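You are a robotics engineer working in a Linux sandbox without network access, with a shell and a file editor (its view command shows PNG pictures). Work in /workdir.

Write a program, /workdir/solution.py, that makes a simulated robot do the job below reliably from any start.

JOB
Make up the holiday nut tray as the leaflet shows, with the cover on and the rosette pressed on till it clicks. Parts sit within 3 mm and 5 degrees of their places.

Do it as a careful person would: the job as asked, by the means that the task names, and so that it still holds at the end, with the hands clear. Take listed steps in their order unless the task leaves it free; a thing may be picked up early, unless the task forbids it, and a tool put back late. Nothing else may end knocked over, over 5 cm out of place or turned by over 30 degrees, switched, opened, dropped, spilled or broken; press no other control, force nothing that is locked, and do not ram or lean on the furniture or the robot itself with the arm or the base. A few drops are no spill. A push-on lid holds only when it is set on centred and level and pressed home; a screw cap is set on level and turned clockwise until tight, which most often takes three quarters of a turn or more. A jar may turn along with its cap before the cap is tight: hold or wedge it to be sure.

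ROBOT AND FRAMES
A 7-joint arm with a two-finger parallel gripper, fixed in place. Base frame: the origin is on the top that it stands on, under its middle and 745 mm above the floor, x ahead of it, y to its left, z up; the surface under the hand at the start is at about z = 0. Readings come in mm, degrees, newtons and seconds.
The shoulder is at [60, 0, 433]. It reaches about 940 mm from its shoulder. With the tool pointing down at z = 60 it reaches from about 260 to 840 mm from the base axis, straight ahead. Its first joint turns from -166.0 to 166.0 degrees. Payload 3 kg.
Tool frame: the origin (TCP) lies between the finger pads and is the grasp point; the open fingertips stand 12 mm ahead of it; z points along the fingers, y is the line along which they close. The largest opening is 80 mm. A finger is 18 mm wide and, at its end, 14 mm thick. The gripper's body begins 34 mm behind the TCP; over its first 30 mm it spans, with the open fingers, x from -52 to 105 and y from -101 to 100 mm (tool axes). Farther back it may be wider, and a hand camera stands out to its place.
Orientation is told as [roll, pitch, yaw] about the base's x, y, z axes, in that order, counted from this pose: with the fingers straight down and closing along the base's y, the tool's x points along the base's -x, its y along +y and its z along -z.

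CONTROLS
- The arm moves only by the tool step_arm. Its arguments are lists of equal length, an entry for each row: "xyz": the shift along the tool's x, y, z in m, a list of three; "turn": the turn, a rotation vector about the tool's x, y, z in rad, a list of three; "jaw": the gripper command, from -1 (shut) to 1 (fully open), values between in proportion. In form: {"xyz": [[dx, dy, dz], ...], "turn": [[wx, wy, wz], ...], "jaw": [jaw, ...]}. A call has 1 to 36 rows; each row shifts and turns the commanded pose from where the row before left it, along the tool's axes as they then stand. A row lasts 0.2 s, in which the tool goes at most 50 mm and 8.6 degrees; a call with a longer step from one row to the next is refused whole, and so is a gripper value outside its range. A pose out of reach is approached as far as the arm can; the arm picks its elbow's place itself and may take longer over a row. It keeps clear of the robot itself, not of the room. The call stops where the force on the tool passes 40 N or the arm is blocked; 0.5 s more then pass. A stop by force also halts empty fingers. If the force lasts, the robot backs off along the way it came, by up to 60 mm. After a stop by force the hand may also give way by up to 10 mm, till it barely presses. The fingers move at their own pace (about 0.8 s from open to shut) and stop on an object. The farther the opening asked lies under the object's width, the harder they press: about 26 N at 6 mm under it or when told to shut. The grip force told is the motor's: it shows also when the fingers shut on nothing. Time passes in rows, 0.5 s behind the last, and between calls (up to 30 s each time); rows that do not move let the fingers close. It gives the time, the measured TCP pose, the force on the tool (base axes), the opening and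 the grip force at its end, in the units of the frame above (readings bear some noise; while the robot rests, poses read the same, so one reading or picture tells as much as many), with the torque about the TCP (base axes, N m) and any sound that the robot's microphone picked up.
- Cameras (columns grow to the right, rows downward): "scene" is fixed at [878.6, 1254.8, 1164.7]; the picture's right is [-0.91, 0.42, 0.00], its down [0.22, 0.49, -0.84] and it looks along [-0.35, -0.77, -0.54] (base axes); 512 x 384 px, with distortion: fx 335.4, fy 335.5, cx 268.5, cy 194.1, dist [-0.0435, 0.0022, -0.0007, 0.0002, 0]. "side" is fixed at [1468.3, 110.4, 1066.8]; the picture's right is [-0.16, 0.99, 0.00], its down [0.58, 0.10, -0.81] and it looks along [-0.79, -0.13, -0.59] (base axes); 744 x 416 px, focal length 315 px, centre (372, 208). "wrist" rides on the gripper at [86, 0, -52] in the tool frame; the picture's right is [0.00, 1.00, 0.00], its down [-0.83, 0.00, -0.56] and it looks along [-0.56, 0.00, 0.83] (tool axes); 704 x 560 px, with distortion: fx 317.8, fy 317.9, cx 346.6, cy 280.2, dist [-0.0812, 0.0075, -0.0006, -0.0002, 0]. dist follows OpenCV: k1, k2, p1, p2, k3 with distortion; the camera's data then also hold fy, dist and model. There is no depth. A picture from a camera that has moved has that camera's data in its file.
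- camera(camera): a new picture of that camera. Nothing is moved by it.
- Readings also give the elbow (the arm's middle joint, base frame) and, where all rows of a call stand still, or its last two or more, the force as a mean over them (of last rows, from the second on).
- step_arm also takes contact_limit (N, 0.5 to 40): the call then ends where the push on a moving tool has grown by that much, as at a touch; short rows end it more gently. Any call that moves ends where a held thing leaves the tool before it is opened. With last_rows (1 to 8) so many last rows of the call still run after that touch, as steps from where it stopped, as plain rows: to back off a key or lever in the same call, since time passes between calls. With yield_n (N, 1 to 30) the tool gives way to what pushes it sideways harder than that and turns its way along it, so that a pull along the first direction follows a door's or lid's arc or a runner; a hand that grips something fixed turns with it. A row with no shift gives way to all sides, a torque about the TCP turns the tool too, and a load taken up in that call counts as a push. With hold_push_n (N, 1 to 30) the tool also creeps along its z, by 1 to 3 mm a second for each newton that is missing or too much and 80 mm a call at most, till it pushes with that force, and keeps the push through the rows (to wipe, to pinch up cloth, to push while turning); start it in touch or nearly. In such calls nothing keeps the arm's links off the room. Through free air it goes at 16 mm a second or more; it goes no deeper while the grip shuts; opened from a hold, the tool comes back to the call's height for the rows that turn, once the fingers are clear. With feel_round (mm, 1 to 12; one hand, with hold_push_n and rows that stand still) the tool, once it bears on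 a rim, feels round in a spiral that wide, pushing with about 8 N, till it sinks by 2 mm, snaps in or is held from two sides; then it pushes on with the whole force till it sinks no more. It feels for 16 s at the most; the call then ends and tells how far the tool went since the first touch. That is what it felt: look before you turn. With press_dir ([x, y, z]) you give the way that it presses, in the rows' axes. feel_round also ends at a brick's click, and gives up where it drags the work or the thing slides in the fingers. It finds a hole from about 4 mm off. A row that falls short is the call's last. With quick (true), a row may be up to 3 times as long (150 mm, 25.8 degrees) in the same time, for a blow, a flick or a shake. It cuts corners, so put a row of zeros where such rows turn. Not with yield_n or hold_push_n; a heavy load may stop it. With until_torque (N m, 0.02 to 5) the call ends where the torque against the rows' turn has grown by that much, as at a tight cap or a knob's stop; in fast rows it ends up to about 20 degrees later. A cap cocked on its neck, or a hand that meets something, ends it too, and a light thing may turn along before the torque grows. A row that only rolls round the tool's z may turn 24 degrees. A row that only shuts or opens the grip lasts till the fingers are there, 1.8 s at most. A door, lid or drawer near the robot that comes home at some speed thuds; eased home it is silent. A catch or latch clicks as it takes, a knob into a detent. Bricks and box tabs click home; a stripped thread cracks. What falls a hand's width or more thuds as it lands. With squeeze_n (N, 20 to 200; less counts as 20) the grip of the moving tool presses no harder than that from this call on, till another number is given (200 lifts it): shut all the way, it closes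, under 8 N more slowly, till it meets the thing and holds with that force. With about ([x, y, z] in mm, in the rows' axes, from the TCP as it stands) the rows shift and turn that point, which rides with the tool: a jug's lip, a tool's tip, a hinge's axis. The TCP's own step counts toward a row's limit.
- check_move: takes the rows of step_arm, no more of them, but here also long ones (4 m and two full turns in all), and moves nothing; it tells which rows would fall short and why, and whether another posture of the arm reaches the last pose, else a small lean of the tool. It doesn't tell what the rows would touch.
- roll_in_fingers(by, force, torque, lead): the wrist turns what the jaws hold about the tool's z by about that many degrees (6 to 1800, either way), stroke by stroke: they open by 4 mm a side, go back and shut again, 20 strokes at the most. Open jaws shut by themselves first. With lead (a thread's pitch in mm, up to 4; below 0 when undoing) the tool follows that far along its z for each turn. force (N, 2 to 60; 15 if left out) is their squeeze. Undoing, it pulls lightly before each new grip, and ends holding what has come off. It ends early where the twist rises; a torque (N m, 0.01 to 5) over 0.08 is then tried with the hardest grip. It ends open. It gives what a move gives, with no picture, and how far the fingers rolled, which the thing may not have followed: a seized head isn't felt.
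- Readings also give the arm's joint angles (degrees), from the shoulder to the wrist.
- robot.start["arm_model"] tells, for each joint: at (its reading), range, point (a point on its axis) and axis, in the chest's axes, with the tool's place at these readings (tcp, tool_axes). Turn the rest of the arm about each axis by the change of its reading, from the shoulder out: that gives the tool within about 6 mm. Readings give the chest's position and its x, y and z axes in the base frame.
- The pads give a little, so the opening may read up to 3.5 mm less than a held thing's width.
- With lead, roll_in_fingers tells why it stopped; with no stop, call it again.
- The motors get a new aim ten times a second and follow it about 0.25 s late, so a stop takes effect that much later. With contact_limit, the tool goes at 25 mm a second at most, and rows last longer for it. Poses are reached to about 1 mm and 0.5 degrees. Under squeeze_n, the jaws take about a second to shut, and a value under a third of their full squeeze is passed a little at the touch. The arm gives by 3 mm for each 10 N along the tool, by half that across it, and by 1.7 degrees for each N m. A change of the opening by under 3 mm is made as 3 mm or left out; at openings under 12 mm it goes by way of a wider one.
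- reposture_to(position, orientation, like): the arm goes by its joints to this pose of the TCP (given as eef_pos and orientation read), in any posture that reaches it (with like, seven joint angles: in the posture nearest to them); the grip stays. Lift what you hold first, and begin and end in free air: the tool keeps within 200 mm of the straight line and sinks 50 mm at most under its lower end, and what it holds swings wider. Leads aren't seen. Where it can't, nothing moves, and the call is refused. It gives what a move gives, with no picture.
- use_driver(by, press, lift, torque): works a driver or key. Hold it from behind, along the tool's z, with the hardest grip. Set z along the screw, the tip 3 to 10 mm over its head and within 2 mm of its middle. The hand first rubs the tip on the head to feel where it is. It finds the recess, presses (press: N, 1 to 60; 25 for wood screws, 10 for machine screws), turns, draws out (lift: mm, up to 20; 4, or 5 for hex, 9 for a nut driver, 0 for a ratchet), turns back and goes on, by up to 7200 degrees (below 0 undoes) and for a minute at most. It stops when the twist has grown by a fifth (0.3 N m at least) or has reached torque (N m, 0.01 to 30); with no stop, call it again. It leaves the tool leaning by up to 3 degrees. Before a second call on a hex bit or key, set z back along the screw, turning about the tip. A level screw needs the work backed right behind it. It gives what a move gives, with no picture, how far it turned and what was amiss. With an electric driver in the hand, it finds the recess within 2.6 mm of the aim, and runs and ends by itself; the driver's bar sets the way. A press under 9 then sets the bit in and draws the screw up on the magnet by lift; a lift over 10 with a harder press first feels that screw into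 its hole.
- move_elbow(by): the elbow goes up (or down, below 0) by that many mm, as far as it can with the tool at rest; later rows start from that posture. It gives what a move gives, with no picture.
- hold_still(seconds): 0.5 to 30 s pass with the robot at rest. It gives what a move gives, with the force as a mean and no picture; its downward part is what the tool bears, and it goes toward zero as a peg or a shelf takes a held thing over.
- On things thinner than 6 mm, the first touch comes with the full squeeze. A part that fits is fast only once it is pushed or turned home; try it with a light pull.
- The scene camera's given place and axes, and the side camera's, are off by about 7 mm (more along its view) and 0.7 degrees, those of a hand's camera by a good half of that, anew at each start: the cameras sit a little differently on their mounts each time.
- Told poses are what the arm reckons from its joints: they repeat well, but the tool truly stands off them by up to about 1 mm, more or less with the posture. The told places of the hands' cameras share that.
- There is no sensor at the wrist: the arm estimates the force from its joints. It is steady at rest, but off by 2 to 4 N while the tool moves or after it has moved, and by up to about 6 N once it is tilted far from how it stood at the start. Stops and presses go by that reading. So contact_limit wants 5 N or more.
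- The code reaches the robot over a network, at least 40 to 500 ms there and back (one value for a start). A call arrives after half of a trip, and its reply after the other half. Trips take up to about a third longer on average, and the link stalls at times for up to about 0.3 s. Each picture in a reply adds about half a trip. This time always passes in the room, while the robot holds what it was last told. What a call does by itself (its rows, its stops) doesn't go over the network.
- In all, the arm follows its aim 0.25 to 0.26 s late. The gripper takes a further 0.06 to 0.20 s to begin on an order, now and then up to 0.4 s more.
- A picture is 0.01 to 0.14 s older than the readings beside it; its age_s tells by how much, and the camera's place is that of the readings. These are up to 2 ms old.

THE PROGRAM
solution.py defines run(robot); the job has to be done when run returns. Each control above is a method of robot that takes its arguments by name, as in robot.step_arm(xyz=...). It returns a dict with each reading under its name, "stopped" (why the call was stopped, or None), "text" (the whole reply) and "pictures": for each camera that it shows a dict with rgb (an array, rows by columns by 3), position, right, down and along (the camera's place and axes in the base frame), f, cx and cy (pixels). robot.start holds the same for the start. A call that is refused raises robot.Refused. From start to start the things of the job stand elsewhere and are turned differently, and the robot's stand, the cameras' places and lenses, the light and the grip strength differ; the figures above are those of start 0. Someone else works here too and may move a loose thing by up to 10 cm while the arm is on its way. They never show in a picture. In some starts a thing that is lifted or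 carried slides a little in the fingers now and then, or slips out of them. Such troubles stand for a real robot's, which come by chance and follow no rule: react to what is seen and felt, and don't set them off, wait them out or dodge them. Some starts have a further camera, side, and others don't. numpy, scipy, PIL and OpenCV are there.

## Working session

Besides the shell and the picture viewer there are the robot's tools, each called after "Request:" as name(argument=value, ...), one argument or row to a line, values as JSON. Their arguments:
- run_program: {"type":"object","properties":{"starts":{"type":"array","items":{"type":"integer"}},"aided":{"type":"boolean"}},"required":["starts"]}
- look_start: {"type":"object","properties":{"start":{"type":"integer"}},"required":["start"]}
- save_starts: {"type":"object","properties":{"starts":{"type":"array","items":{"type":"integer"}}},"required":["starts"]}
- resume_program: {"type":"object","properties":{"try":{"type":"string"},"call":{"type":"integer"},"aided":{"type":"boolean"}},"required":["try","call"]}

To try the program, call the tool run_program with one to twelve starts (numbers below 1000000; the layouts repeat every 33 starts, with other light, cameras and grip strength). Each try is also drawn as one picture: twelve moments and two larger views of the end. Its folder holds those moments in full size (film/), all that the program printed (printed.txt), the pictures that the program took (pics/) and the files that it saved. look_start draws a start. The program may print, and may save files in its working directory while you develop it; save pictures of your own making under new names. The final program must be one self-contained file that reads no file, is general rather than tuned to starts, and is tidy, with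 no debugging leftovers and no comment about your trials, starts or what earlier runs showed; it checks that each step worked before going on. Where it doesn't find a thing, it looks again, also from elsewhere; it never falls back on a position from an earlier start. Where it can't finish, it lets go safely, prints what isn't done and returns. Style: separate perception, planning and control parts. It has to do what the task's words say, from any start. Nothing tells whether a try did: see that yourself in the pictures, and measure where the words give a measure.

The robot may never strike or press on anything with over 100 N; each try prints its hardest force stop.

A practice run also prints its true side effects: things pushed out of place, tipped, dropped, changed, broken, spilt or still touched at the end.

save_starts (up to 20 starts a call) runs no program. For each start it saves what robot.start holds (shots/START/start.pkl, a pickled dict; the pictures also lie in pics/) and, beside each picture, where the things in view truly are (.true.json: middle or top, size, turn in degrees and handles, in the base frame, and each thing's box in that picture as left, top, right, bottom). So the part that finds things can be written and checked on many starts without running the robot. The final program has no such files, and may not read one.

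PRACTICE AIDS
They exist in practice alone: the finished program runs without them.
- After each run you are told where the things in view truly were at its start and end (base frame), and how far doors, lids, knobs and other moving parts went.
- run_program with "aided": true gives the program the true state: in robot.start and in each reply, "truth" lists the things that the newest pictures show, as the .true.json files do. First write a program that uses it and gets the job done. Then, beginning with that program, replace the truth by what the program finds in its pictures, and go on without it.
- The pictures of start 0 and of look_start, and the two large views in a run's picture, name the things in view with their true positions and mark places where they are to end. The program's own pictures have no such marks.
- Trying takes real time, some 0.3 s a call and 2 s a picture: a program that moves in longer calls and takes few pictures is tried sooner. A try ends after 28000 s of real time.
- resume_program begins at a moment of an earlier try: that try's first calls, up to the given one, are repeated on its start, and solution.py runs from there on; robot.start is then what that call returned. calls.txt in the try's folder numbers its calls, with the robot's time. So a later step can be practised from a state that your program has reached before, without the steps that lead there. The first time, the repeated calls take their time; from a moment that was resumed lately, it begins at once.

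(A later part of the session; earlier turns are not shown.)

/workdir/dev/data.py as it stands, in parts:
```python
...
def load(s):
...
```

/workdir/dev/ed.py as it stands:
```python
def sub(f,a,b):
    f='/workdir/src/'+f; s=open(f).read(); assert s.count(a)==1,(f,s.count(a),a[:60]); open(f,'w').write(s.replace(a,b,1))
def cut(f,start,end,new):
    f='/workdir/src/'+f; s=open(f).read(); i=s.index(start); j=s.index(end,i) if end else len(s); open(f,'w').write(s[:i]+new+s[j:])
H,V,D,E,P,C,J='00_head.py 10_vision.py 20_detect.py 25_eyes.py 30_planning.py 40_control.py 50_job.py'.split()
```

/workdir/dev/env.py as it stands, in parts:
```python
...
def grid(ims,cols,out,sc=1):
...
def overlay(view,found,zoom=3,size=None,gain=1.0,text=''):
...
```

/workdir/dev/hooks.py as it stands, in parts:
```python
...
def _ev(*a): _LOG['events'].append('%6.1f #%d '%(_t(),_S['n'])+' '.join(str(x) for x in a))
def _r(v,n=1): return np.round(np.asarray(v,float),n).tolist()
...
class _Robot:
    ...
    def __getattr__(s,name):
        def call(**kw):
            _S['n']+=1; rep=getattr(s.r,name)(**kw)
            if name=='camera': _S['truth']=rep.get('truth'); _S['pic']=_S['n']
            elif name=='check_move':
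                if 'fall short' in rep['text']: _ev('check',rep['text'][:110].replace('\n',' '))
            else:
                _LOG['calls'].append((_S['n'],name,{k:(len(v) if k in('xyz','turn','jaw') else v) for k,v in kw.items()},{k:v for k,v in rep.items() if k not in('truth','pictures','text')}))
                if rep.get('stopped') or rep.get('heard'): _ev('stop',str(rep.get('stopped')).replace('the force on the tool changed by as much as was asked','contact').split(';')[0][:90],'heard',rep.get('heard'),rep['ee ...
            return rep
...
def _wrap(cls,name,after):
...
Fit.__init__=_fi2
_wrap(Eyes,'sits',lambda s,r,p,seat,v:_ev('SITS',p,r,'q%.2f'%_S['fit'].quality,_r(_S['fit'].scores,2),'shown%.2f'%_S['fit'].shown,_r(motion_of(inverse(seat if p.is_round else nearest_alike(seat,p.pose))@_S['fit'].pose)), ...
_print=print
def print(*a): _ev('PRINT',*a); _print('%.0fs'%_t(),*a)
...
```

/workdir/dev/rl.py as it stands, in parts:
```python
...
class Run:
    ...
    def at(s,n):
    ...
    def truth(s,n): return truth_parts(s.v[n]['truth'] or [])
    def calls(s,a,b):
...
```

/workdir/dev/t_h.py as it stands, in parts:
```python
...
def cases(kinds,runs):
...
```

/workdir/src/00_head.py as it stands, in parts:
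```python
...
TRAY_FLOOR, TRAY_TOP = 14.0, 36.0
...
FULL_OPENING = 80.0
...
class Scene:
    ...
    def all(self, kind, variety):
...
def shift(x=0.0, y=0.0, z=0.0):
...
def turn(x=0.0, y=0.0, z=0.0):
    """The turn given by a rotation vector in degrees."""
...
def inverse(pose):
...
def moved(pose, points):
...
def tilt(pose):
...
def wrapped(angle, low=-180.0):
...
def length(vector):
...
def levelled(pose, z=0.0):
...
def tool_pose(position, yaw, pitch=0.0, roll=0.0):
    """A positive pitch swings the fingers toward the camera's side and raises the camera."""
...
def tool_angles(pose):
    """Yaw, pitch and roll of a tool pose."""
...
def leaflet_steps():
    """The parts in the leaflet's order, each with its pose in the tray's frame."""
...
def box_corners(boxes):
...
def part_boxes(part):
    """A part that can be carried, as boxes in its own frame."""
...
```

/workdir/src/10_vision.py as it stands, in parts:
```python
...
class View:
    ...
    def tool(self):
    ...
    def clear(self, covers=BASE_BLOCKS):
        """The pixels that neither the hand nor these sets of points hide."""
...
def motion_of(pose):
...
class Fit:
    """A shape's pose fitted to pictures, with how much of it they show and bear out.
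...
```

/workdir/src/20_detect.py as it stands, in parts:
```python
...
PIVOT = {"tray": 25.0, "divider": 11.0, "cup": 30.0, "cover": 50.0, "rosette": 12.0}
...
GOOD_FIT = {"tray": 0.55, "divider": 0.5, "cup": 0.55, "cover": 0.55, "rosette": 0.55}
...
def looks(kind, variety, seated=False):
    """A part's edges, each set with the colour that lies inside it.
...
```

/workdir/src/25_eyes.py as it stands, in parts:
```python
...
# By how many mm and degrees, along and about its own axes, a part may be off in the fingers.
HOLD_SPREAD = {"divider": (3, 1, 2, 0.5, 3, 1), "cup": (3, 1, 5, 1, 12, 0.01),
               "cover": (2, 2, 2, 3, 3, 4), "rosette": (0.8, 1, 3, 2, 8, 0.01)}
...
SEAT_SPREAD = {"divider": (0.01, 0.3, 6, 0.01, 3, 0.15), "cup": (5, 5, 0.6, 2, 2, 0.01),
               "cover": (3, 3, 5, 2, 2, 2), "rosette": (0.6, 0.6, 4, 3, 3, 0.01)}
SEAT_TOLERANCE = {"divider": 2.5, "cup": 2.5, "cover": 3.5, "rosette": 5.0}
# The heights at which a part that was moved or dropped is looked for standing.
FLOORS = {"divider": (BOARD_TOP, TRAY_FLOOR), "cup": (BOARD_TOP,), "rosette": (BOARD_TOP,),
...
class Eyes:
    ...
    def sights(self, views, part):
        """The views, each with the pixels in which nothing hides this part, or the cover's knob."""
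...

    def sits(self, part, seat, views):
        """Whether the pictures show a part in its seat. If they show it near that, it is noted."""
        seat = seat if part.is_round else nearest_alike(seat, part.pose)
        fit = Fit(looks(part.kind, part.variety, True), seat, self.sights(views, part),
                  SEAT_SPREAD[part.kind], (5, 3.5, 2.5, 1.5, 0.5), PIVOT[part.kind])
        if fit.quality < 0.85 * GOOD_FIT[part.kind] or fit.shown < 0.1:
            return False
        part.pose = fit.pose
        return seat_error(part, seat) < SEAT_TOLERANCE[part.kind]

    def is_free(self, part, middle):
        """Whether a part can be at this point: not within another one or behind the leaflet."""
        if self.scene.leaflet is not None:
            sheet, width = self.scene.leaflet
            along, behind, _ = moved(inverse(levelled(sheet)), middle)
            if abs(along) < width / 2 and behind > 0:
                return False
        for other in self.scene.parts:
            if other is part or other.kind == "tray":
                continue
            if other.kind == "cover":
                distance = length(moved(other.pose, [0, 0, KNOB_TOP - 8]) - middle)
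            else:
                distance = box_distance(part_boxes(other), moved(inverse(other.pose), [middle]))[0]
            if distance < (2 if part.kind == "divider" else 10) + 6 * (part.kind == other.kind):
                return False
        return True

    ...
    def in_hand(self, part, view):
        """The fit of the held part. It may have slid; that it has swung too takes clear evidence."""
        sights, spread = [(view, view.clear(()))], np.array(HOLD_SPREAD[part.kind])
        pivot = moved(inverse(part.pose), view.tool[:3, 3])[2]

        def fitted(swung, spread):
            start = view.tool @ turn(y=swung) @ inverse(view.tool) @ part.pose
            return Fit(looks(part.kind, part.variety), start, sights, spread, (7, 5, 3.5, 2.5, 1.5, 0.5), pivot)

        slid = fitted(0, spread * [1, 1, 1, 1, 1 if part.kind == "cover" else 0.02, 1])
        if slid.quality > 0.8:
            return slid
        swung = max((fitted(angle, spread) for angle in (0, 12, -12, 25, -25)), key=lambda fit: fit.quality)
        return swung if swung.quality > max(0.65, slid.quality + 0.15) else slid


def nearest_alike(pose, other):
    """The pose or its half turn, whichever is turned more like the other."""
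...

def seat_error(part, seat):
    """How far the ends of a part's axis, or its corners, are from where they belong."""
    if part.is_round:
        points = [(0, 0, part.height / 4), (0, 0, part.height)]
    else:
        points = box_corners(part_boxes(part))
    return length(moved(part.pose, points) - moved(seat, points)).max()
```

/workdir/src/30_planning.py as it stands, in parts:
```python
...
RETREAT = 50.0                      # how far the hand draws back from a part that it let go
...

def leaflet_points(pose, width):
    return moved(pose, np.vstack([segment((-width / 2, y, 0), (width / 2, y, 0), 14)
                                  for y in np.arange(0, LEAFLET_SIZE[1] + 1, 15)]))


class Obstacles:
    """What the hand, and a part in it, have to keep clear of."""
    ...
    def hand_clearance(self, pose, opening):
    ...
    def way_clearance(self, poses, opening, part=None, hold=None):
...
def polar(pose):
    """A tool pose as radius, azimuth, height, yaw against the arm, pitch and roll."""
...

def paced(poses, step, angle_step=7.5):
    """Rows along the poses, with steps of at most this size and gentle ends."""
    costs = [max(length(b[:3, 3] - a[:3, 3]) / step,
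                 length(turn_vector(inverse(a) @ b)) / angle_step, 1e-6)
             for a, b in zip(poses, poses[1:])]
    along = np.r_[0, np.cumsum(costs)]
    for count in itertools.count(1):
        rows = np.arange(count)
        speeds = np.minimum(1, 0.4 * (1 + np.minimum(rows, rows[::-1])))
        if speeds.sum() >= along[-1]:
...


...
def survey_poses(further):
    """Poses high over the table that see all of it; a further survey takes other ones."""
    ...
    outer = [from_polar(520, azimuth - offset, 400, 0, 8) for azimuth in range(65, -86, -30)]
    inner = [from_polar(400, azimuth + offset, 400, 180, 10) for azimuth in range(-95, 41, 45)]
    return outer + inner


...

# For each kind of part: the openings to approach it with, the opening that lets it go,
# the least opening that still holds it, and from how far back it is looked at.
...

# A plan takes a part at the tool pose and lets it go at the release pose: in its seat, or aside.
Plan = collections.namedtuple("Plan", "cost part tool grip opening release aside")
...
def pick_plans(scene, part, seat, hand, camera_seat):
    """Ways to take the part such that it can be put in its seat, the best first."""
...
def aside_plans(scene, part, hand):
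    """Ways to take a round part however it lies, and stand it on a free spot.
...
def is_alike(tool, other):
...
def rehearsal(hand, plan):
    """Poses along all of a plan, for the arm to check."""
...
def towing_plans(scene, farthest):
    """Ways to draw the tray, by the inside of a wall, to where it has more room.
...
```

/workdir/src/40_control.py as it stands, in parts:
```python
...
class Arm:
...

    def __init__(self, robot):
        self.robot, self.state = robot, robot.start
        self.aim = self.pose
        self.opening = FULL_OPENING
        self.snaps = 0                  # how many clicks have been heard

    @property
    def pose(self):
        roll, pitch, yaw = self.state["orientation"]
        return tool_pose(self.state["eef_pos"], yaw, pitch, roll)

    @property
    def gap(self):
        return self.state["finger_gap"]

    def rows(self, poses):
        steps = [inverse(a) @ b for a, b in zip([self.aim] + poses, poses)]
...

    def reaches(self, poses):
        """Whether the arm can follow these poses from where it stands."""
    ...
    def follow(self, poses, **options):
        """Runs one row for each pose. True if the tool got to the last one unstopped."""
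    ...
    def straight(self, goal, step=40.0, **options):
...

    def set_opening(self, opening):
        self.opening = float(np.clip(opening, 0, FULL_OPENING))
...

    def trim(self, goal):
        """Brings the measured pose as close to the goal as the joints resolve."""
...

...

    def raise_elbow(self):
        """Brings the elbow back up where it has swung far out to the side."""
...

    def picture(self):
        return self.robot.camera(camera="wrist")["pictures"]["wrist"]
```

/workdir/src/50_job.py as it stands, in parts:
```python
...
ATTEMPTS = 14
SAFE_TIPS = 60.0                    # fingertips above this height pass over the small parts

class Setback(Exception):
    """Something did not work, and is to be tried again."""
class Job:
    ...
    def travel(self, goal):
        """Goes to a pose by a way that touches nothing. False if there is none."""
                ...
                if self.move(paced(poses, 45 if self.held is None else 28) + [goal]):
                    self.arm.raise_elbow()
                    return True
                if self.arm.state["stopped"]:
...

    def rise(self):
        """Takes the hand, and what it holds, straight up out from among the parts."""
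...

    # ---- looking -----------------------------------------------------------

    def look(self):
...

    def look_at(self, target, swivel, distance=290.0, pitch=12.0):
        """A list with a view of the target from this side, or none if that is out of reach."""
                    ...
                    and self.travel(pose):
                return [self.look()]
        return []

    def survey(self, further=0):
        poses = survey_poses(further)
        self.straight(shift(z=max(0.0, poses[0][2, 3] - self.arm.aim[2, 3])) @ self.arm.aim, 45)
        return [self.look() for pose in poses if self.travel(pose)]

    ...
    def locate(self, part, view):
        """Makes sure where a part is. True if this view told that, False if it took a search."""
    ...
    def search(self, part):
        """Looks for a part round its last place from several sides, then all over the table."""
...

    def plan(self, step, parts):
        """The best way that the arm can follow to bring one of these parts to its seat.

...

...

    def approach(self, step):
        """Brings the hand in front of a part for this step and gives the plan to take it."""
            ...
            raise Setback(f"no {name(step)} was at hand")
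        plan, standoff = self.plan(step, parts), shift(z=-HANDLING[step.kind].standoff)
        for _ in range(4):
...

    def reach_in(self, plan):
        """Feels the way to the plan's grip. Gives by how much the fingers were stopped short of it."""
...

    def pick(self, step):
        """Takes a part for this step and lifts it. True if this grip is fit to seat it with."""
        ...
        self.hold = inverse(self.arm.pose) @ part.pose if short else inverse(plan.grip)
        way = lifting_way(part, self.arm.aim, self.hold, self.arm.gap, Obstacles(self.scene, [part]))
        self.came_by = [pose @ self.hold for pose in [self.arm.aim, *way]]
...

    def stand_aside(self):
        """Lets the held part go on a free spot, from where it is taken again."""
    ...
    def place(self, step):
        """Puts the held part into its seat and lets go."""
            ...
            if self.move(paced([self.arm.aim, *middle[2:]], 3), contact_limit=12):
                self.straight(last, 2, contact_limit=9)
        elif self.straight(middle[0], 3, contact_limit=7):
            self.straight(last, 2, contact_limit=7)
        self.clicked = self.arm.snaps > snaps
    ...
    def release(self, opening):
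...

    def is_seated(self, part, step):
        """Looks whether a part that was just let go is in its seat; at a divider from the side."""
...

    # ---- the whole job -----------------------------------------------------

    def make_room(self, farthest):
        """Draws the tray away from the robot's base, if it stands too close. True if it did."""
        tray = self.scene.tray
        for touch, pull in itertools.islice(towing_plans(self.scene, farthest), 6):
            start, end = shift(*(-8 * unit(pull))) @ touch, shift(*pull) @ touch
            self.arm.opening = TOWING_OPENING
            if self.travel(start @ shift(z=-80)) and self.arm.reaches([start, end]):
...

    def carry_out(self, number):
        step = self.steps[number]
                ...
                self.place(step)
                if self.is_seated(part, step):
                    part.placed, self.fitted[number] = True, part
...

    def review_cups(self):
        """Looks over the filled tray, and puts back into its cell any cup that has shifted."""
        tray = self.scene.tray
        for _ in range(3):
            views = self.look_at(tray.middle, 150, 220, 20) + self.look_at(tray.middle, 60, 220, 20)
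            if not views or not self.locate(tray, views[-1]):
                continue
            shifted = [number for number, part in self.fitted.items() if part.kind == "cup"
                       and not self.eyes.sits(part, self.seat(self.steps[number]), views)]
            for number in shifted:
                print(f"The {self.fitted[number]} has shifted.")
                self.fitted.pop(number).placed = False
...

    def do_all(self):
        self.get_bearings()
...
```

View /workdir/pics/m.png

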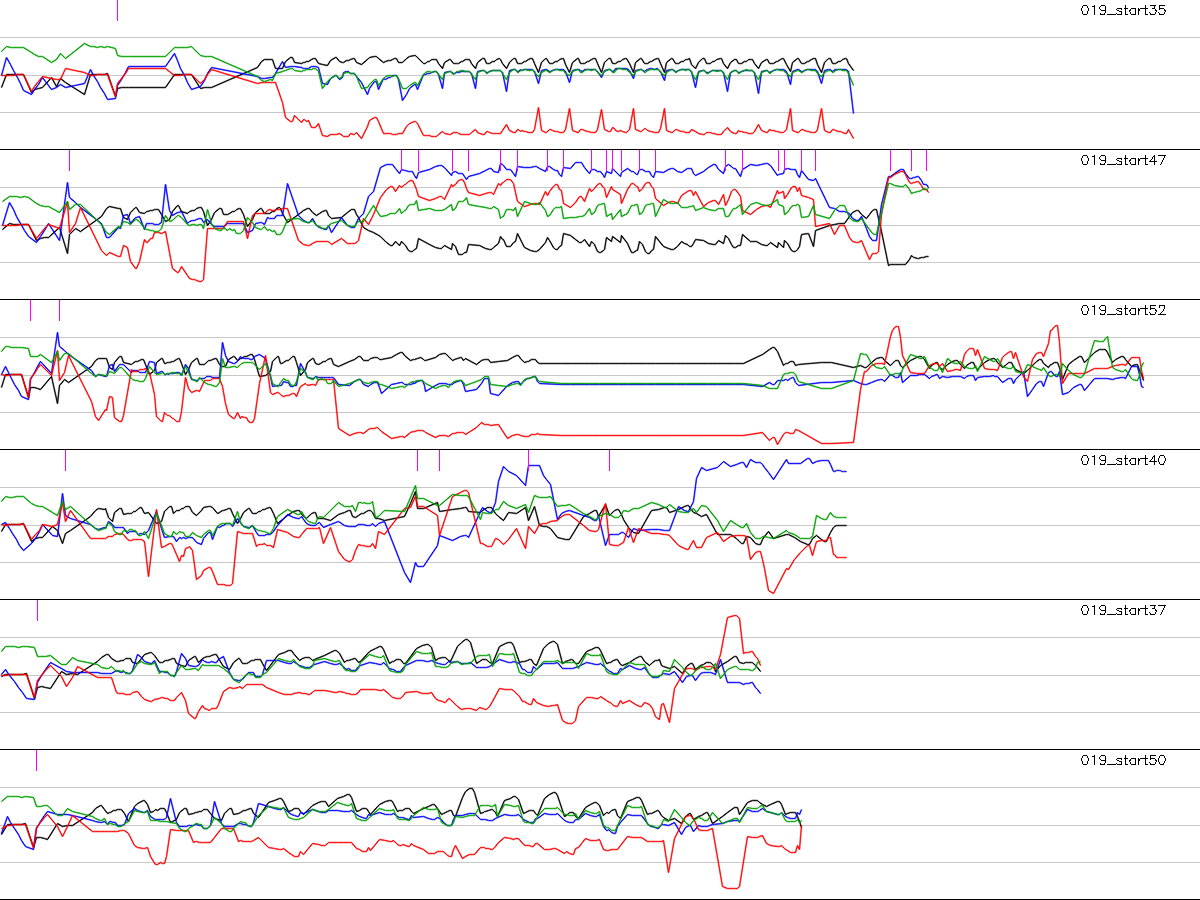

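```bash
cd /workdir/dev && cat > t_place.py <<'E'
from rl import *
# per cup: error of belief at release, of the arm, and truth after
A=[]
for run in sys.argv[1:]:
  for d in sorted(glob.glob('/workdir/runs/%s*'%run)):
    R=Run(d.split('/')[-1]); ns=list(R.v); C=R.log['calls']; steps=leaflet_steps()
    for i,n in enumerate(ns[:-1]):
        r=R.v[n]; h=[p for p in r['parts'] if p[4] and p[0]=='cup']; r2=R.v[ns[i+1]]
        if not h or any(p[4] for p in r2['parts']) or not r2['truth']: continue
        rel=[c for c in C if n<c[0]<ns[i+1] and c[3]['finger_gap']<48]
        if not rel: continue
        c=rel[-1][3]; ro,p,y=c['orientation']; tool=tool_pose(c['eef_pos'],y,p,ro)
        tray=[p for p in r2['parts'] if p[0]=='tray'][0][2]; k=len(r2['fitted']); seat=moved(tray@steps[k].seat,[0,0,19])
        belief=moved(tool@r2['hold'],[0,0,19])
        T=R.truth(ns[i+1]); tt=[t for t in T if t.kind=='tray']
        tc=min([t for t in T if t.kind=='cup'],key=lambda t:length(t.middle-seat))
        if not tt or length(tc.middle-seat)>8: continue
        ts=moved(nearest_alike(tt[0].pose,tray)@steps[k].seat,[0,0,19]); F=levelled(tool)[:3,:3]
        row=np.r_[((belief-seat)@F)[:2],((tc.middle-belief)@F)[:2],((seat-ts)@F)[:2],((tc.middle-ts)@F)[:2]]; A.append(row)
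        if length(row[6:])>1.8: print(d[-7:],k,'arm',row[:2].round(1),'hold',row[2:4].round(1),'tray',row[4:6].round(1),'total',row[6:].round(1),'pitch %.0f'%p)
A=np.array(A); print(len(A),'mean',A.mean(0),'sd',A.std(0),'max',length(A[:,6:]).max())
E
python3 t_place.py 019 012_start0 012_start24
```

```text
start37 7 arm [0.1 0.2] hold [-1.3  0.6] tray [-0.4  0.1] total [-1.7  0.9] pitch 0
start40 4 arm [0.6 0.6] hold [1.2 0.1] tray [1.1 0.7] total [3.  1.3] pitch 20
start40 4 arm [ 0.1 -0.1] hold [ 1.9 -1.3] tray [3.  0.1] total [ 5.  -1.3] pitch 55
start47 7 arm [-0.6  0.3] hold [-0.8 -0.9] tray [-1.1  1.1] total [-2.6  0.6] pitch -0
start47 8 arm [ 0.2 -0.1] hold [ 2.  -0.2] tray [-0.2  0.5] total [2.  0.2] pitch 10
start47 9 arm [-0.9 -0.3] hold [-1.6 -0.4] tray [ 0.5 -0. ] total [-2.  -0.7] pitch 10
start47 11 arm [ 0.2 -0.5] hold [ 0.7 -1. ] tray [ 0.  -0.3] total [ 0.9 -1.8] pitch 20
start47 12 arm [ 0.6 -0.4] hold [ 1.4 -0.3] tray [ 0.7 -0.1] total [ 2.7 -0.8] pitch 20
start50 7 arm [0.7 0. ] hold [ 1.1 -0.4] tray [ 0.6 -0.2] total [ 2.3 -0.6] pitch -0
start50 8 arm [-0.2 -0.3] hold [ 1.2 -0.5] tray [ 0.5 -0.9] total [ 1.5 -1.7] pitch 35
start52 10 arm [ 0.1 -0.1] hold [ 1.5 -1.3] tray [ 0.1 -0.3] total [ 1.7 -1.7] pitch 20
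start52 11 arm [0.6 0.5] hold [ 1.4 -0. ] tray [ 0.5 -0.2] total [2.6 0.3] pitch 20Traceback (most recent call last):
  File "/workdir/dev/t_place.py", line 13, in <module>
    tray=[p for p in r2['parts'] if p[0]=='tray'][0][2]; k=len(r2['fitted']); seat=moved(tray@steps[k].seat,[0,0,19])
                                                               ~~^^^^^^^^^^
KeyError: 'fitted'
```

```bash
cd /workdir/dev && python3 t_place.py 019 | tail -1; cat > t_h2.py <<'E'
from t_h import *
runs=[d.split('/')[-1] for p in sys.argv[2:] for d in sorted(glob.glob('/workdir/runs/%s*'%p)) if 'start40' not in d]
CS=list(cases([sys.argv[1]],runs)); kind=sys.argv[1]
def e2(v,p,pose,T): return (moved(pose,[0,0,p.height/2])-T.middle)@levelled(v.tool)[:3,:3]
P=np.array([e2(v,sc.held,sc.held.pose,T) for _,_,v,sc,e,T in CS]); print(len(P),'prior mean',P.mean(0),'sd',P.std(0),'max',abs(P).max(0))
if __name__=='__main__':
  for sx in(3,0.5,0.25,0.12):
    HOLD_SPREAD[kind]=(sx,)+HOLD_SPREAD[kind][1:]
    F=np.array([e2(v,sc.held,e.in_hand(sc.held,v).pose,T) for _,_,v,sc,e,T in CS]); print(sx,'fit mean',F.mean(0),'sd',F.std(0),'max',abs(F).max(0))
    if sx==3: print(np.c_[P[:,0],F[:,0],F[:,2]].round(1).T)
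E
python3 t_h2.py cup 019 012_start0 012_start24
```

```text
39 mean [-0.07  0.06  0.52 -0.3  -0.02  0.07  0.43 -0.17] sd [0.46 0.43 1.01 0.6  0.82 0.58 1.5  0.83] max 5.176934186496728
64 prior mean [-0.02  0.04  0.74] sd [1.2  0.46 1.69] max [3.74 1.31 7.8 ]
3 fit mean [-0.56  0.14 -0.25] sd [1.07 0.58 0.87] max [4.16 1.44 3.74]
[[-0.6  0.1 -0.6  2.8  0.5  3.  -0.4  0.1  0.  -1.4 -0.3 -2.5 -0.4 -0.5  1.8 -0.3  0.1  0.5  0.5 -1.7 -0.9 -0.2  0.8  1.3  0.4  3.7  0.9  0.8 -0.4 -1.3 -0.  -0.9  0.2
  -0.2  1.1 -1.3 -1.  -0.7 -0.3 -1.4  1.1  2.5 -0.6 -0.7  1.1 -1.4 -0.9 -0.2  0.1  0.4 -0.2 -1.2 -0.8 -2.3  2.5 -0.6  0.9 -0.9 -0.3  0.3 -1.3 -0.  -0.  -0.5]
 [ 0.6 -0.7 -0.1  1.5  0.2  0.2 -0.1  0.3  1.  -1.5 -1.7 -3.2  0.3 -2.   1.3 -0.3 -1.3 -0.9 -1.6 -1.1  0.1  0.1  0.2 -0.9 -0.9  1.1 -0.3  0.3  0.4 -0.5 -1.2 -2.1  0.
  -1.4  0.1 -1.  -0.9 -0.5 -2.7 -1.9 -2.2  0.8 -0.5 -1.5 -0.1 -0.3 -0.9  0.8  0.1  0.1 -0.4 -0.2 -0.2 -0.9  0.7 -1.  -0.8 -4.2 -0.9 -0.6 -2.1  0.7 -0.1 -0.5]
 [ 1.4 -0.4  0.6  1.8 -0.9  1.1 -0.3  0.4  0.3 -0.  -0.1 -1.   0.5 -0.4  0.9 -0.5 -1.3 -0.8 -1.1 -0.8 -0.2 -0.  -0.7 -1.4 -2.   0.8 -1.1 -0.  -0.2  0.8 -0.6 -0.6  0.2
  -0.2  0.6 -0.6 -0.9 -0.6 -0.9 -0.4 -1.6  0.2 -1.4 -0.5  0.2 -0.9 -0.5 -0.3 -0.1  0.1 -0.4  0.6  1.1  0.7  0.6 -0.9 -0.  -3.7 -1.  -0.  -0.7  0.6  0.6 -0.2]]
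0.5 fit mean [-0.17  0.13  0.03] sd [1.09 0.54 0.87] max [3.37 1.41 2.97]
0.25 fit mean [-0.12  0.06  0.05] sd [1.24 0.61 1.08] max [4.38 1.41 5.43]
0.12 fit mean [-0.1   0.07  0.05] sd [1.26 0.62 1.09] max [4.35 1.43 5.35]
```

```bash
cd /workdir/dev && W=190 ../ev 019_start52 95 150 check;  W=190 ../ev 019_start52 195 250 check; cat > /tmp/v.py <<'E'
from rl import *
R=Run('019_start52'); R.calls(66,73); R.calls(135,141)
E
python3 -c "exec(open('/tmp/v.py').read())" | cut -c1-150; W=190 ../ev 019_start47 110 170 check
```

```text
 109.2 #67 hand long divider q0.71 [0.76,0.7,0.67] slid [-0.7,-0.3,-0.6,-0.3,0,0.1] doubt [0.1,0.1,1.7,0.3,0.1,0.1] err[-0.7,0.2,-0.3] tilt 0.3/0 dyaw 0.4 gap 2.2
 109.2 #67 fit tray q0.97 [0.97] shown0.81 moved [0.6,-1,-0.4,0,0,0.1] err[-0.6,-0.2,0] tilt 0.0/0 dyaw -0.0
 116.0 #72 stop row 8: the force on the tool passed its limit at 40 N (the readings are from af [297.1,-207.5,36.6] F [-1.8,0.1,0.9] gap 2.2
 124.2 #77 fit tray q0.97 [0.97] shown0.96 moved [-0.5,1.1,0,0,0,0] err[0.6,-0.6,0] tilt 0.0/0 dyaw -0.0
 124.2 #77 SITS long divider False q0.93 [0.93] shown0.83 [0,0,2.8,0,0.2,0] err[0.1,0.6,2.8] tilt 0.2/0 dyaw -0.0
 124.2 #77 PRINT The long divider does not sit right.
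 124.2 #78 plan long divider cost4 [314,-44,39,90,0,0] -> [314,-44,36,90,0,0] 24
 128.7 #81 fit long divider q0.90 [0.98,0,0.82] shown0.66 moved [0.2,1,0.3,0.1,0.1,0] err[0.6,-0.2,3.1] tilt 0.3/0 dyaw -0.1
 128.7 #82 plan long divider cost0 [315,-44,39,90,0,0] -> [314,-44,36,90,0,0] 24
 138.3 #89 hand long divider q0.80 [0.82,0.9,0.67] slid [0.6,-0.6,0,-0.1,0,0.1] doubt [0.1,0.1,1.7,0.3,0.1,0.1] err[0.3,-0.3,3.3] tilt 0.3/0 dyaw 0.0 gap 2.2
 138.3 #89 fit tray q0.95 [0.95] shown0.83 moved [-0.2,-0.4,0.4,0,0,0] err[0.5,-0.1,0.4] tilt 0.0/0 dyaw -0.0
 146.7 #96 stop row 6: contact [285.6,-218.2,38.7] F [-2.3,-1.6,1.3] gap 2.2
 200.2 #135 hand short divider q0.82 [0.85,0.93,0.67] slid [0,-0.5,-1.2,-0.5,0,0.1] doubt [0.1,0.1,1.6,0.3,0.1,0] err[0.2,-1,-0.6] tilt 0.5/0 dyaw -0.1 gap 2.2
 200.2 #135 fit tray q0.92 [0.92] shown0.71 moved [0.3,0.4,0,0,0,0] err[0.4,0.1,0.2] tilt 0.0/0 dyaw -0.1
 207.0 #140 stop row 8: contact [294,-169.4,36.9] F [-0.4,-1.3,0] gap 2.2
 216.1 #145 fit tray q0.93 [0.93] shown0.89 moved [-0.8,-0.4,-0.3,0,0,0.1] err[0.7,1,-0.1] tilt 0.0/0 dyaw -0.0
 216.1 #145 SITS short divider False q0.96 [0.96] shown0.76 [-0.1,0,1.7,0,0.6,0] err[0.9,0,1.5] tilt 0.6/0 dyaw -0.0
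 221.6 #148 fit tray q0.95 [0.95] shown0.80 moved [0.6,-0.2,0,0,0,0] err[0.1,0.7,-0.1] tilt 0.0/0 dyaw -0.1
 221.6 #148 SITS short divider False q0.96 [0.96] shown0.73 [0.1,0,-3.1,0,-0.6,0] err[0.4,-0.3,-3.2] tilt 0.6/0 dyaw -0.1
 221.6 #148 PRINT The short divider does not sit right.
 221.6 #149 plan short divider cost14 [288,-36,33,-8,-1,0] -> [288,-36,36,-8,0,0] 24
 225.2 #152 fit short divider q0.96 [0.98,0.94,0] shown0.58 moved [0.5,0.2,1.2,0.6,-0.4,-0.1] err[0.8,-0.5,-2] tilt 1.2/0 dyaw -0.2
 225.2 #153 plan short divider cost9 [289,-36,34,-8,-1,1] -> [288,-36,36,-8,0,0] 24
 234.9 #160 hand short divider q0.81 [0.84,0.93,0.67] slid [0.4,-0.4,0,0,0,0.1] doubt [0.1,0.1,1.6,0.3,0.1,0] err[0.4,-1.4,-2.8] tilt 0.1/1 dyaw -0.0 gap 2.4
 234.9 #160 fit tray q0.92 [0.92] shown0.71 moved [0.7,0.8,0.4,0,0,0] err[0.2,-1.4,0.3] tilt 0.0/0 dyaw -0.0
66 109.2 15 {} [298.2, -206.0, 84.3] [0.0, 0.0, -133.7] F [-0.2, -1.4, 0.1] T [0.14, -0.07, -0.21] gap 2.2  
68 110.7 3 {'contact_limit': 8} [297.3, -205.6, 73.5] [-0.1, 3.6, -134.0] F [-0.8, -1.3, -1.1] T [0.08, -0.08, 0.02] gap 2.2  
69 112.9 8 {'contact_limit': 10} [297.4, -206.2, 56.4] [0.0, 3.5, -134.0] F [-1.2, -1.8, -2.0] T [0.19, -0.16, 0.02] gap 2.2  
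70 114.3 4 {} [295.9, -207.4, 56.1] [0.0, 3.6, -133.9] F [0.9, 1.2, -2.7] T [0.06, -0.17, -0.07] gap 2.2  
71 116.0 6 {'contact_limit': 12} [296.3, -206.5, 43.3] [0.0, 0.2, -134.1] F [-0.6, 0.1, -1.1] T [0.01, -0.11, -0.01] gap 2.2  
72 118.0 8 {'contact_limit': 9} [297.1, -207.5, 36.6] [0.0, 0.2, -134.1] F [-1.8, 0.1, 0.9] T [0.05, -0.21, -0.02] gap 2.2 stopped in row 8: the force
73 119.2 1 {} [297.1, -207.5, 36.5] [0.0, 0.2, -134.1] F [-1.7, -0.4, -1.0] T [-0.12, -0.26, -0.11] gap 20.2  
136 201.6 3 {'contact_limit': 8} [293.3, -169.9, 73.2] [-0.3, 3.4, -44.1] F [-0.7, -1.8, -1.6] T [0.24, -0.02, -0.04] gap 2.2  
137 203.8 8 {'contact_limit': 10} [293.5, -170.0, 55.8] [-0.2, 3.4, -44.1] F [-0.9, -1.7, -0.6] T [0.25, -0.01, -0.1] gap 2.2  
138 205.2 4 {} [295.1, -171.0, 55.8] [-0.2, 3.4, -44.1] F [-2.7, 1.3, -0.9] T [0.06, 0.08, -0.08] gap 2.2  
139 207.0 6 {'contact_limit': 12} [293.7, -169.9, 43.5] [0.0, 0.3, -44.1] F [-2.3, -1.3, -0.4] T [0.29, -0.18, -0.06] gap 2.2  
140 209.1 8 {'contact_limit': 9} [294.0, -169.4, 36.9] [0.0, 0.0, -44.2] F [-0.4, -1.3, 0.0] T [0.29, -0.12, -0.1] gap 2.2 stopped in row 8: the force
141 210.1 1 {} [294.0, -169.3, 36.9] [0.0, 0.0, -44.2] F [-0.4, -1.4, -0.1] T [0.32, -0.1, -0.09] gap 20.4  
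 120.3 #66 hand long divider q0.74 [0.81,0,0.67] slid [1.2,0,3.9,0,-5.6,0.1] doubt [0.4,0.1,1.6,0.5,1.7,0.1] err[-1.9,-0.5,4.3] tilt 5.6/1 dyaw -0.4 gap 2.3
 120.3 #66 fit tray q0.94 [0.94] shown0.78 moved [1.2,-0.9,-0.2,0,0,0.1] err[-1.5,-0.5,0.2] tilt 0.0/0 dyaw -0.4
 128.9 #72 stop row 6: contact [286.8,-224.3,36.9] F [2.3,3.6,-0.1] gap 2.3
 137.8 #77 fit tray q0.95 [0.95] shown0.96 moved [-0.8,0.8,-0.1,0,0,0] err[-0.3,-0.5,0.1] tilt 0.0/0 dyaw -0.4
 137.8 #77 SITS long divider True q0.91 [0.91] shown0.85 [0,0,0.5,0,0.2,0] err[0.3,-0.1,0.6] tilt 0.2/0 dyaw 0.6
 137.8 #78 plan long divider cost23 [304,-13,30,-31,0,0] -> [263,-44,36,-93,0,0] 24
 140.9 #81 fit long divider q0.82 [0.98,0.67,0.83] shown0.71 moved [-0.4,-0.2,-1.4,0.3,0.2,-0.1] err[0.3,0.3,-1.3] tilt 0.2/0 dyaw 0.0
 140.9 #82 plan long divider cost22 [304,-13,29,-32,0,0] -> [263,-44,36,-93,0,0] 24
 156.0 #92 hand long divider q0.84 [0.95,0.67,0.89] slid [-1.2,0.1,-8.5,0.2,10.1,0.1] doubt [0.1,0.2,0.7,0.4,0.4,0.1] err[1.1,0.9,-6.4] tilt 9.7/1 dyaw -0.3 gap 2.3
 156.0 #92 fit tray q0.98 [0.98] shown0.76 moved [-1.1,-0.5,0.1,0,0,0] err[0.1,0.7,0.2] tilt 0.0/0 dyaw -0.5
```

```bash
cd /workdir/dev && grep -h "hand .* divider" ../runs/01[0129]_*/events.txt | sed 's/.*slid \(\[[^]]*\]\).*err\(\[[^]]*\]\) tilt \([^ ]*\).*/\3/' | tr '\n' ' '; cat > /tmp/v.py <<'E'
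from rl import *
R=Run('019_start47'); ims=[]
for n in (66,92):
    v,sc,e=R.at(n); p=sc.held
    f=e.in_hand(p,v)
    g=Fit(looks(p.kind,p.variety),p.pose,[(v,v.clear(()))],np.array(HOLD_SPREAD['divider'])*[1,1,1,1,0.02,1],(7,5,3.5,2.5,1.5,0.5),22)
    for ff in(g,f): ims.append(overlay(v,ff.found,350,text='%d q%.2f %s'%(n,ff.quality,np.round(ff.scores,2))))
    print(motion_of(inverse(p.pose)@g.pose))
grid(ims,4,'/workdir/pics/m.png')
E
rm -f ../pics/m.png; python3 -c "exec(open('/tmp/v.py').read())"
```

```text
0.2/1 2.3/1 2.3/0 2.4/0 2.3/0 3.0/0 2.9/0 2.9/0 0.1/1 0.8/0 1.2/0 0.4/0 0.4/0 0.9/1 0.1/0 0.3/0 11.2/0 0.5/8 0.4/0 0.2/0 0.7/0 0.2/1 0.4/0 0.6/0 0.2/0 0.6/0 1.1/1 0.9/0 0.7/0 0.3/0 0.2/1 0.2/1 1.1/0 0.7/0 0.4/0 1.0/1 0.5/1 0.4/0 0.1/0 0.5/0 0.2/0 0.8/1 0.2/1 0.1/0 0.2/1 0.3/0 0.1/1 0.0/1 0.4/2 0.0/0 0.4/1 5.6/1 9.7/1 0.3/1 1.0/0 0.1/0 0.2/0 0.1/0 0.1/0 0.3/0 0.3/0 0.1/0 0.5/0 0.1/1 0.5/0 [-0.17  0.05 -0.39  0.   -0.    0.09]
[ 0.66 -0.07  0.24  0.    0.    0.03]
```

View /workdir/pics/m.png

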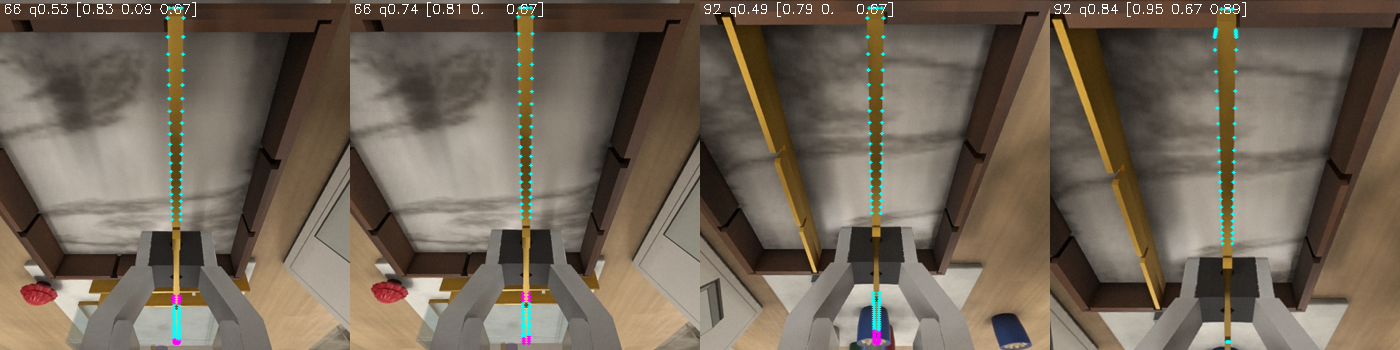

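```bash
cd /workdir/dev && cat > /tmp/e.py <<'E'
from ed import *
# squeeze
cut(P,"# For each kind of part: the openings","# A plan takes",'''# For each kind of part: the openings to approach it with, the opening that lets it go, the least
# opening that still holds it, from how far back it is looked at, and the squeeze (N) that it bears.
Handling = collections.namedtuple("Handling", "openings release least standoff squeeze")
HANDLING = {"divider": Handling((24, 16), 20, 1.0, 110, 30),
            "cup": Handling((72, 62, 55), 56, 30, 85, 20),
            "cover": Handling((46, 32), 40, 12, 90, 30),
            "rosette": Handling((66, 54), 58, 30, 85, 28)}

''')
sub(P,'''def paced(''','''def unwinding_ways(linkage, joints, obstacles, opening):
    """Pairs of postures by which the joints lift the empty hand and then turn the arm upright.

    With the upper arm upright and the wrist straight, the joints next to them turn
    against each other almost without moving the hand.
    """
    start = linkage.tool(joints)
    needed = min(20.0, obstacles.hand_clearance(start, opening)) - 2
    for aside, elbow in itertools.product((0, -15, 15, -35, 35), (125, 140, 110)):
        lifted = np.array([joints[0] + aside, 0, joints[2], elbow, joints[4], 0, joints[6]])
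        upright = np.array([wrapped(lifted[0] + lifted[2]), 0, 0, 125, 0, 55,
                            np.clip(joints[4] + joints[6], -190, 100)])
        poses = [linkage.tool(posture) for ends in ((joints, lifted), (lifted, upright))
                 for posture in np.linspace(*ends, 20)]
        if (max(abs(lifted[0]), abs(upright[0])) < 160 and min(pose[2, 3] for pose in poses) > start[2, 3] - 15
                and obstacles.way_clearance(poses, opening) >= needed):
            yield lifted, upright


def paced(''')
sub(P,'''def leaflet_points(''','''class Linkage:
    """Gives the tool's pose for a posture, from the arm's model and its pose at the start."""

    def __init__(self, start, tool):
        model, self.at_start = start["arm_model"], tool
        chest = shift(*start["chest position"])
        chest[:3, :3] = np.transpose(start["chest axes"])
        self.joints = list(zip(model["at"], moved(chest, model["point"]), model["axis"] @ chest[:3, :3].T))

    def tool(self, posture):
        pose = np.eye(4)
        for angle, (at, point, axis) in zip(posture, self.joints):
            pose = pose @ shift(*point) @ turn(*((angle - at) * axis)) @ shift(*-point)
        return pose @ self.at_start


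def leaflet_points(''')
sub(P,"for azimuth in range(-95, 41, 45)]","for azimuth in range(-95, 86, 45)]")
sub(C,'''        self.aim = self.pose
        self.opening = FULL_OPENING
''','''        self.aim = self.pose
        self.linkage = Linkage(robot.start, self.pose)
        self.opening = FULL_OPENING
''')
sub(C,'''    def rows(self''','''    @property
    def posture(self):
        return np.array(self.state["joint angles"])

    @property
    def twist(self):
        """How far the upper arm or the forearm has wound itself from the upright posture."""
        return max(1.3 * abs(self.posture[2]), abs(self.posture[4]))

    def rows(self''')
cut(C,"    def set_opening(","    def trim(",'''    def set_opening(self, opening, **options):
        self.opening = float(np.clip(opening, 0, FULL_OPENING))
        self.follow([self.aim], **options)

''')
cut(C,"    def raise_elbow(","    def picture(",'''    def take_posture(self, posture):
        """Goes by the joints to this posture. True if it got there."""
        pose = self.linkage.tool(posture)
        try:
            self.state = self.robot.reposture_to(position=pose[:3, 3].tolist(), like=posture.tolist(),
                                                 orientation=tool_angles(pose)[::-1].tolist())
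        except self.robot.Refused:
            return False
        self.aim = self.pose
        return not self.state["stopped"]

''')
sub(J,'''                    self.arm.raise_elbow()
''','')
sub(J,'''    # ---- looking ---''','''    def unwind(self, allowed=90):
        """Turns the arm upright if it has wound itself up by more than this. True if it did."""
        if self.held is not None or self.arm.twist < allowed:
            return False
        self.rise()
        found = unwinding_ways(self.arm.linkage, self.arm.posture, Obstacles(self.scene), self.arm.opening)
        for lifted, upright in itertools.islice(found, 4):
            if self.arm.take_posture(lifted):
                return self.arm.take_posture(upright)
        return False

    # ---- looking ---''')
sub(J,'''                return [self.look()]
        return []
''','''                return [self.look()]
        return self.look_at(target, swivel, distance, pitch) if self.unwind(45) else []
''')
sub(J,'''        poses = survey_poses(further)
''','''        poses = survey_poses(further)
        self.unwind()
''')
cut(J,"    def plan(self, step, parts):","    def approach(",'''    def first_reachable(self, plans):
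        refused = list(self.failed_grips)
        for plan in sorted(plans, key=lambda plan: plan.cost):
            if len(refused) < 25 and not any(is_alike(plan.tool, other) for other in refused):
                if self.arm.reaches(rehearsal(self.arm.aim, plan)):
                    return plan
                refused.append(plan.tool)
        return None

    def direct_plan(self, step, parts):
        return self.first_reachable(plan for part in parts if not part.has_fallen for plan in pick_plans(
            self.scene, part, self.seat(step), self.arm.aim, self.camera.mount))

    def plan(self, step, parts):
        """The best way that the arm can follow to bring one of these parts to its seat.

        Where there is none, it is a way to stand one of them on a free spot first.
        """
        plan = self.direct_plan(step, parts)
        if plan is None and not all(part.has_fallen for part in parts) and self.unwind(30):
            plan = self.direct_plan(step, parts)
        plan = plan or self.first_reachable(
            plan for part in parts for plan in aside_plans(self.scene, part, self.arm.aim))
        if plan is None:
            self.failed_grips = []
            if not self.unwind(30) and not self.make_room(60):
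                self.search(parts[0])
            raise Setback(f"no way was found to take the {name(step)}")
        return plan

''')
sub(J,'''        plan, standoff = self.plan(step, parts)''','''        self.unwind()
        plan, standoff = self.plan(step, parts)''')
cut(J,"    def pick(self, step):","        way = lifting_way",'''    def grip(self, plan):
        """Shuts the fingers on the plan's part and gives its pose in the tool frame."""
        handling, hold = HANDLING[plan.part.kind], inverse(plan.grip)
        hold[[0, 2], 3] += (inverse(self.arm.pose) @ plan.tool)[[0, 2], 3]
        self.arm.set_opening(0, squeeze_n=handling.squeeze)
        if not handling.least < self.arm.gap < handling.release - 6:
            self.failed_grips.append(plan.tool)
            self.arm.set_opening(plan.opening)
            raise Setback(f"the fingers did not close on the {plan.part}")
        return hold

    def pick(self, step):
        """Takes a part for this step and lifts it. True if this grip is fit to seat it with."""
        plan = self.approach(step)
        part, short = plan.part, self.reach_in(plan)
        self.hold = self.grip(plan)
        if self.taken is None and part.kind != "rosette" and tilt(part.pose) < 3 and part.pose[2, 3] < 11:
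            self.scene.free_spots.append(part.pose[:3, 3])
        self.held = self.taken = part
''')
sub(J,"self.straight(last, 2, contact_limit=9)","self.straight(last, 1.3, contact_limit=9)")
sub(J,"self.straight(last, 2, contact_limit=7)","self.straight(last, 1.3, contact_limit=7)")
cut(J,"    def is_seated(self","    # ---- the whole job",'''    def inspect(self, part, step):
        """Looks how far a part that was let go is off its seat; at a divider from the side."""
        swivel, errors = polar(self.arm.aim)[3], []
        if part.kind == "divider":
            swivels = *sorted((swivel + 75, swivel - 75), key=lambda other: abs(other - 60)), swivel
        else:
            swivels = swivel, swivel + (50 if swivel < 60 else -50), 150, 30
        for other in swivels:
            views = self.look_at(part.middle, other, 160 if part.is_round else 230,
                                 -4 if part.kind == "divider" else 8)
            if views and self.locate(self.scene.tray, views[0]):
                errors.append(self.eyes.seat_error(part, self.seat(step), views))
                if len(errors) == 2 or errors[0] < (IN_ITS_CELL if part.kind == "cup" else SEAT_TOLERANCE):
                    break
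        return min(errors, default=np.inf)

    def nudge(self, cup, step):
        """Slides a cup that stands in its cell to the middle of it. False if there is no way to."""
        self.unwind()
        plan = self.direct_plan(step, [cup])
        if plan is None:
            return False
        self.arm.opening = plan.opening
        if not self.travel(plan.tool @ shift(z=-RETREAT)):
            return False
        self.reach_in(plan)
        hold = self.grip(plan)
        goal = shift(*(self.seat(step) - self.arm.pose @ hold)[:2, 3], 0.4) @ self.arm.pose
        self.straight(goal, 1.5)
        self.arm.trim(goal)
        cup.pose = levelled(self.arm.pose @ hold, TRAY_FLOOR)
        self.release(HANDLING["cup"].release)
        self.straight(self.arm.aim @ shift(z=-RETREAT), 12)
        return True

    def settle(self, part, step):
        """Whether a part that was let go is in its seat. A cup that is a little off is put right."""
        error = self.inspect(part, step)
        if part.kind != "cup":
            return error < SEAT_TOLERANCE
        for wanted in (1.6, 1.9, 2.2):
            if wanted < error < IN_ITS_CELL and self.nudge(part, step):
                error = self.inspect(part, step)
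        return error < CUP_TOLERANCE

''')
sub(J,"if self.is_seated(part, step):","if self.settle(part, step):")
cut(J,"    def review_cups(self):","    def do_all(",'''    def review_cups(self):
        """Looks over the filled tray, and puts right any cup that has shifted."""
        tray = self.scene.tray
        views = self.look_at(tray.middle, 150, 220, 20) + self.look_at(tray.middle, 60, 220, 20)
        if views and self.locate(tray, views[-1]):
            doubtful = [number for number, part in self.fitted.items() if part.kind == "cup"
                        and self.eyes.seat_error(part, self.seat(self.steps[number]), views) > CUP_TOLERANCE - 0.3]
            for number in doubtful:
                self.carry_out(number, self.fitted.pop(number))

''')
cut(J,"    def carry_out(self, number):","    def review_cups(",'''    def carry_out(self, number, in_tray=None):
        """Does a step of the leaflet. A part that is in the tray already is checked first."""
        step, tries_with_grip = self.steps[number], 2
        self.taken, self.failed_grips = in_tray, []
        for _ in range(ATTEMPTS):
            try:
                if in_tray is None:
                    if self.held is None:
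                        tries_with_grip = 2 if self.pick(step) else 0
                    if not tries_with_grip:
                        self.stand_aside()
                        continue
                    tries_with_grip -= 1
                    self.place(step)
                part, in_tray = self.taken, None
                part.placed = False
                if self.settle(part, step):
                    part.placed, self.fitted[number] = True, part
                    return
                print(f"The {part} does not sit right.")
            except Setback as setback:
                print(f"Step {number + 1}: {setback}.")
                self.rise()
        raise Setback(f"the {name(step)} could not be put in its place")

''')
sub(J,"SAFE_TIPS = 60.0","CUP_TOLERANCE = 2.5                 # how far a cup may look to be off the middle of its cell\nIN_ITS_CELL = 9.0                   # and how far when it still stands in the cell\nSEAT_TOLERANCE = 5.0                # the other parts' seats guide them, so they are home or far off\nSAFE_TIPS = 60.0")
sub(J,'''        tray = self.scene.tray
        for touch, pull in itertools.islice(towing_plans(self.scene, farthest), 6):
''','''        tray = self.scene.tray
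        for touch, pull in itertools.islice(towing_plans(self.scene, farthest), 6):
            self.unwind()
''')
sub(E,'SEAT_TOLERANCE = {"divider": 2.5, "cup": 2.5, "cover": 3.5, "rosette": 5.0}\n','')
cut(E,"    def sits(self","    def is_free(",'''    def seat_error(self, part, seat, views):
        """How far the pictures show a part to be off its seat; infinite if it is nowhere near."""
        seat = seat if part.is_round else nearest_alike(seat, part.pose)
        fit = Fit(looks(part.kind, part.variety, True), seat, self.sights(views, part),
                  SEAT_SPREAD[part.kind], (5, 3.5, 2.5, 1.5, 0.5), PIVOT[part.kind])
        if fit.quality < 0.85 * GOOD_FIT[part.kind] or fit.shown < 0.1:
            return np.inf
        part.pose = fit.pose
        if part.kind != "cup":
            points = box_corners(part_boxes(part))
            return length(moved(part.pose, points) - moved(seat, points)).max()
        if tilt(part.pose) > 4 or abs(part.pose[2, 3] - TRAY_FLOOR) > 2.5:
            return np.inf
        part.pose = levelled(part.pose @ shift(z=PIVOT["cup"]), TRAY_FLOOR)
        return length((part.pose - seat)[:2, 3])

''')
cut(E,"\n\ndef seat_error(part, seat):",None,"")
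sub(E,'''HOLD_SPREAD = {"divider": (3, 1, 2, 0.5, 3, 1), "cup": (3, 1, 5, 1, 12, 0.01),''','''HOLD_SPREAD = {"divider": (3, 1, 1, 0.5, 3, 1), "cup": (0.8, 1, 5, 1, 12, 0.01),''')
sub(E,"        if slid.quality > 0.8:\n",'        if slid.quality > 0.8 or part.kind == "divider":    # seen edge on, its swing does not show\n')
E
python3 -c "exec(open('/tmp/e.py').read())"; python3 - <<'E'
s=open('hooks.py').read()
s=s.replace("""_wrap(Eyes,'sits',lambda s,r,p,seat,v:_ev('SITS',p,r,""","""_wrap(Job,'nudge',lambda s,r,*a:_ev('NUDGE',r))
_wrap(Arm,'take_posture',lambda s,r,p:_ev('POSTURE',r,_r(p,0),_r(s.posture,0)))
_wrap(Eyes,'seat_error',lambda s,r,p,seat,v:_ev('SITS',p,'%.1f'%r,""")
s=s.replace("_S['n']+=1; rep=getattr(s.r,name)(**kw)","""_S['n']+=1
            try: rep=getattr(s.r,name)(**kw)
            except s.Refused as e: _ev('REFUSED',name,str(e)[:200]); raise""")
open('hooks.py','w').write(s)
E
cat > /tmp/v.py <<'E'
from rl import *
for run,st in (('019_start35',2),('019_start52',19),('019_start47',14),('019_start40',7)):
    S=pickle.load(open(f'/workdir/shots/{st}/start.pkl','rb')); ro,p,y=S['orientation']; L=Linkage(S,tool_pose(S['eef_pos'],y,p,ro))
    R=Run(run); errs=[]; ok=[]
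    for n,name,kw,r in R.log['calls'][::3]:
        ro,p,y=r['orientation']; T=tool_pose(r['eef_pos'],y,p,ro); J=np.array(r['joint angles']); errs.append(length((L.tool(J)-T)[:3,3]))
        if max(1.3*abs(J[2]),abs(J[4]))>90 and T[2,3]>85:
            sc=R.at(min(R.v,key=lambda m:abs(m-n)))[1]; 
            if sc.held is None: ok.append(len(list(unwinding_ways(L,J,Obstacles(sc),60))))
    print(run,np.max(errs),ok)
print(polar(L.tool([0,0,0,125,0,55,0])),polar(L.tool([0,0,0,125,0,0,0])),polar(L.tool([0,0,0,140,180,0,0])))
E
python3 -c "exec(open('/tmp/v.py').read())"; cd ..; ./mk
```

```text
019_start35 1.2414811795015455 [15, 15, 15]
019_start52 1.2450402616118657 [12, 8, 11, 10, 15, 15, 15, 15, 15, 15, 15, 12, 15]
019_start47 1.2014370958354388 [0, 9, 6, 15, 5, 6, 15, 12, 12, 11, 5, 8, 8, 12, 15, 12, 15, 6, 12, 0, 12]
019_start40 0.9509602461109151 [15, 15, 15, 15, 8, 10, 15, 6, 7, 15, 9, 13, 15, 15, 15, 15]
[532.23   0.   389.3   -0.04   0.05  -0.02] [664.21  -0.   549.71  -0.06 -54.96   0.01] [457.82  -0.03 292.63 179.97  40.03  -0.06]
2238 lines
```

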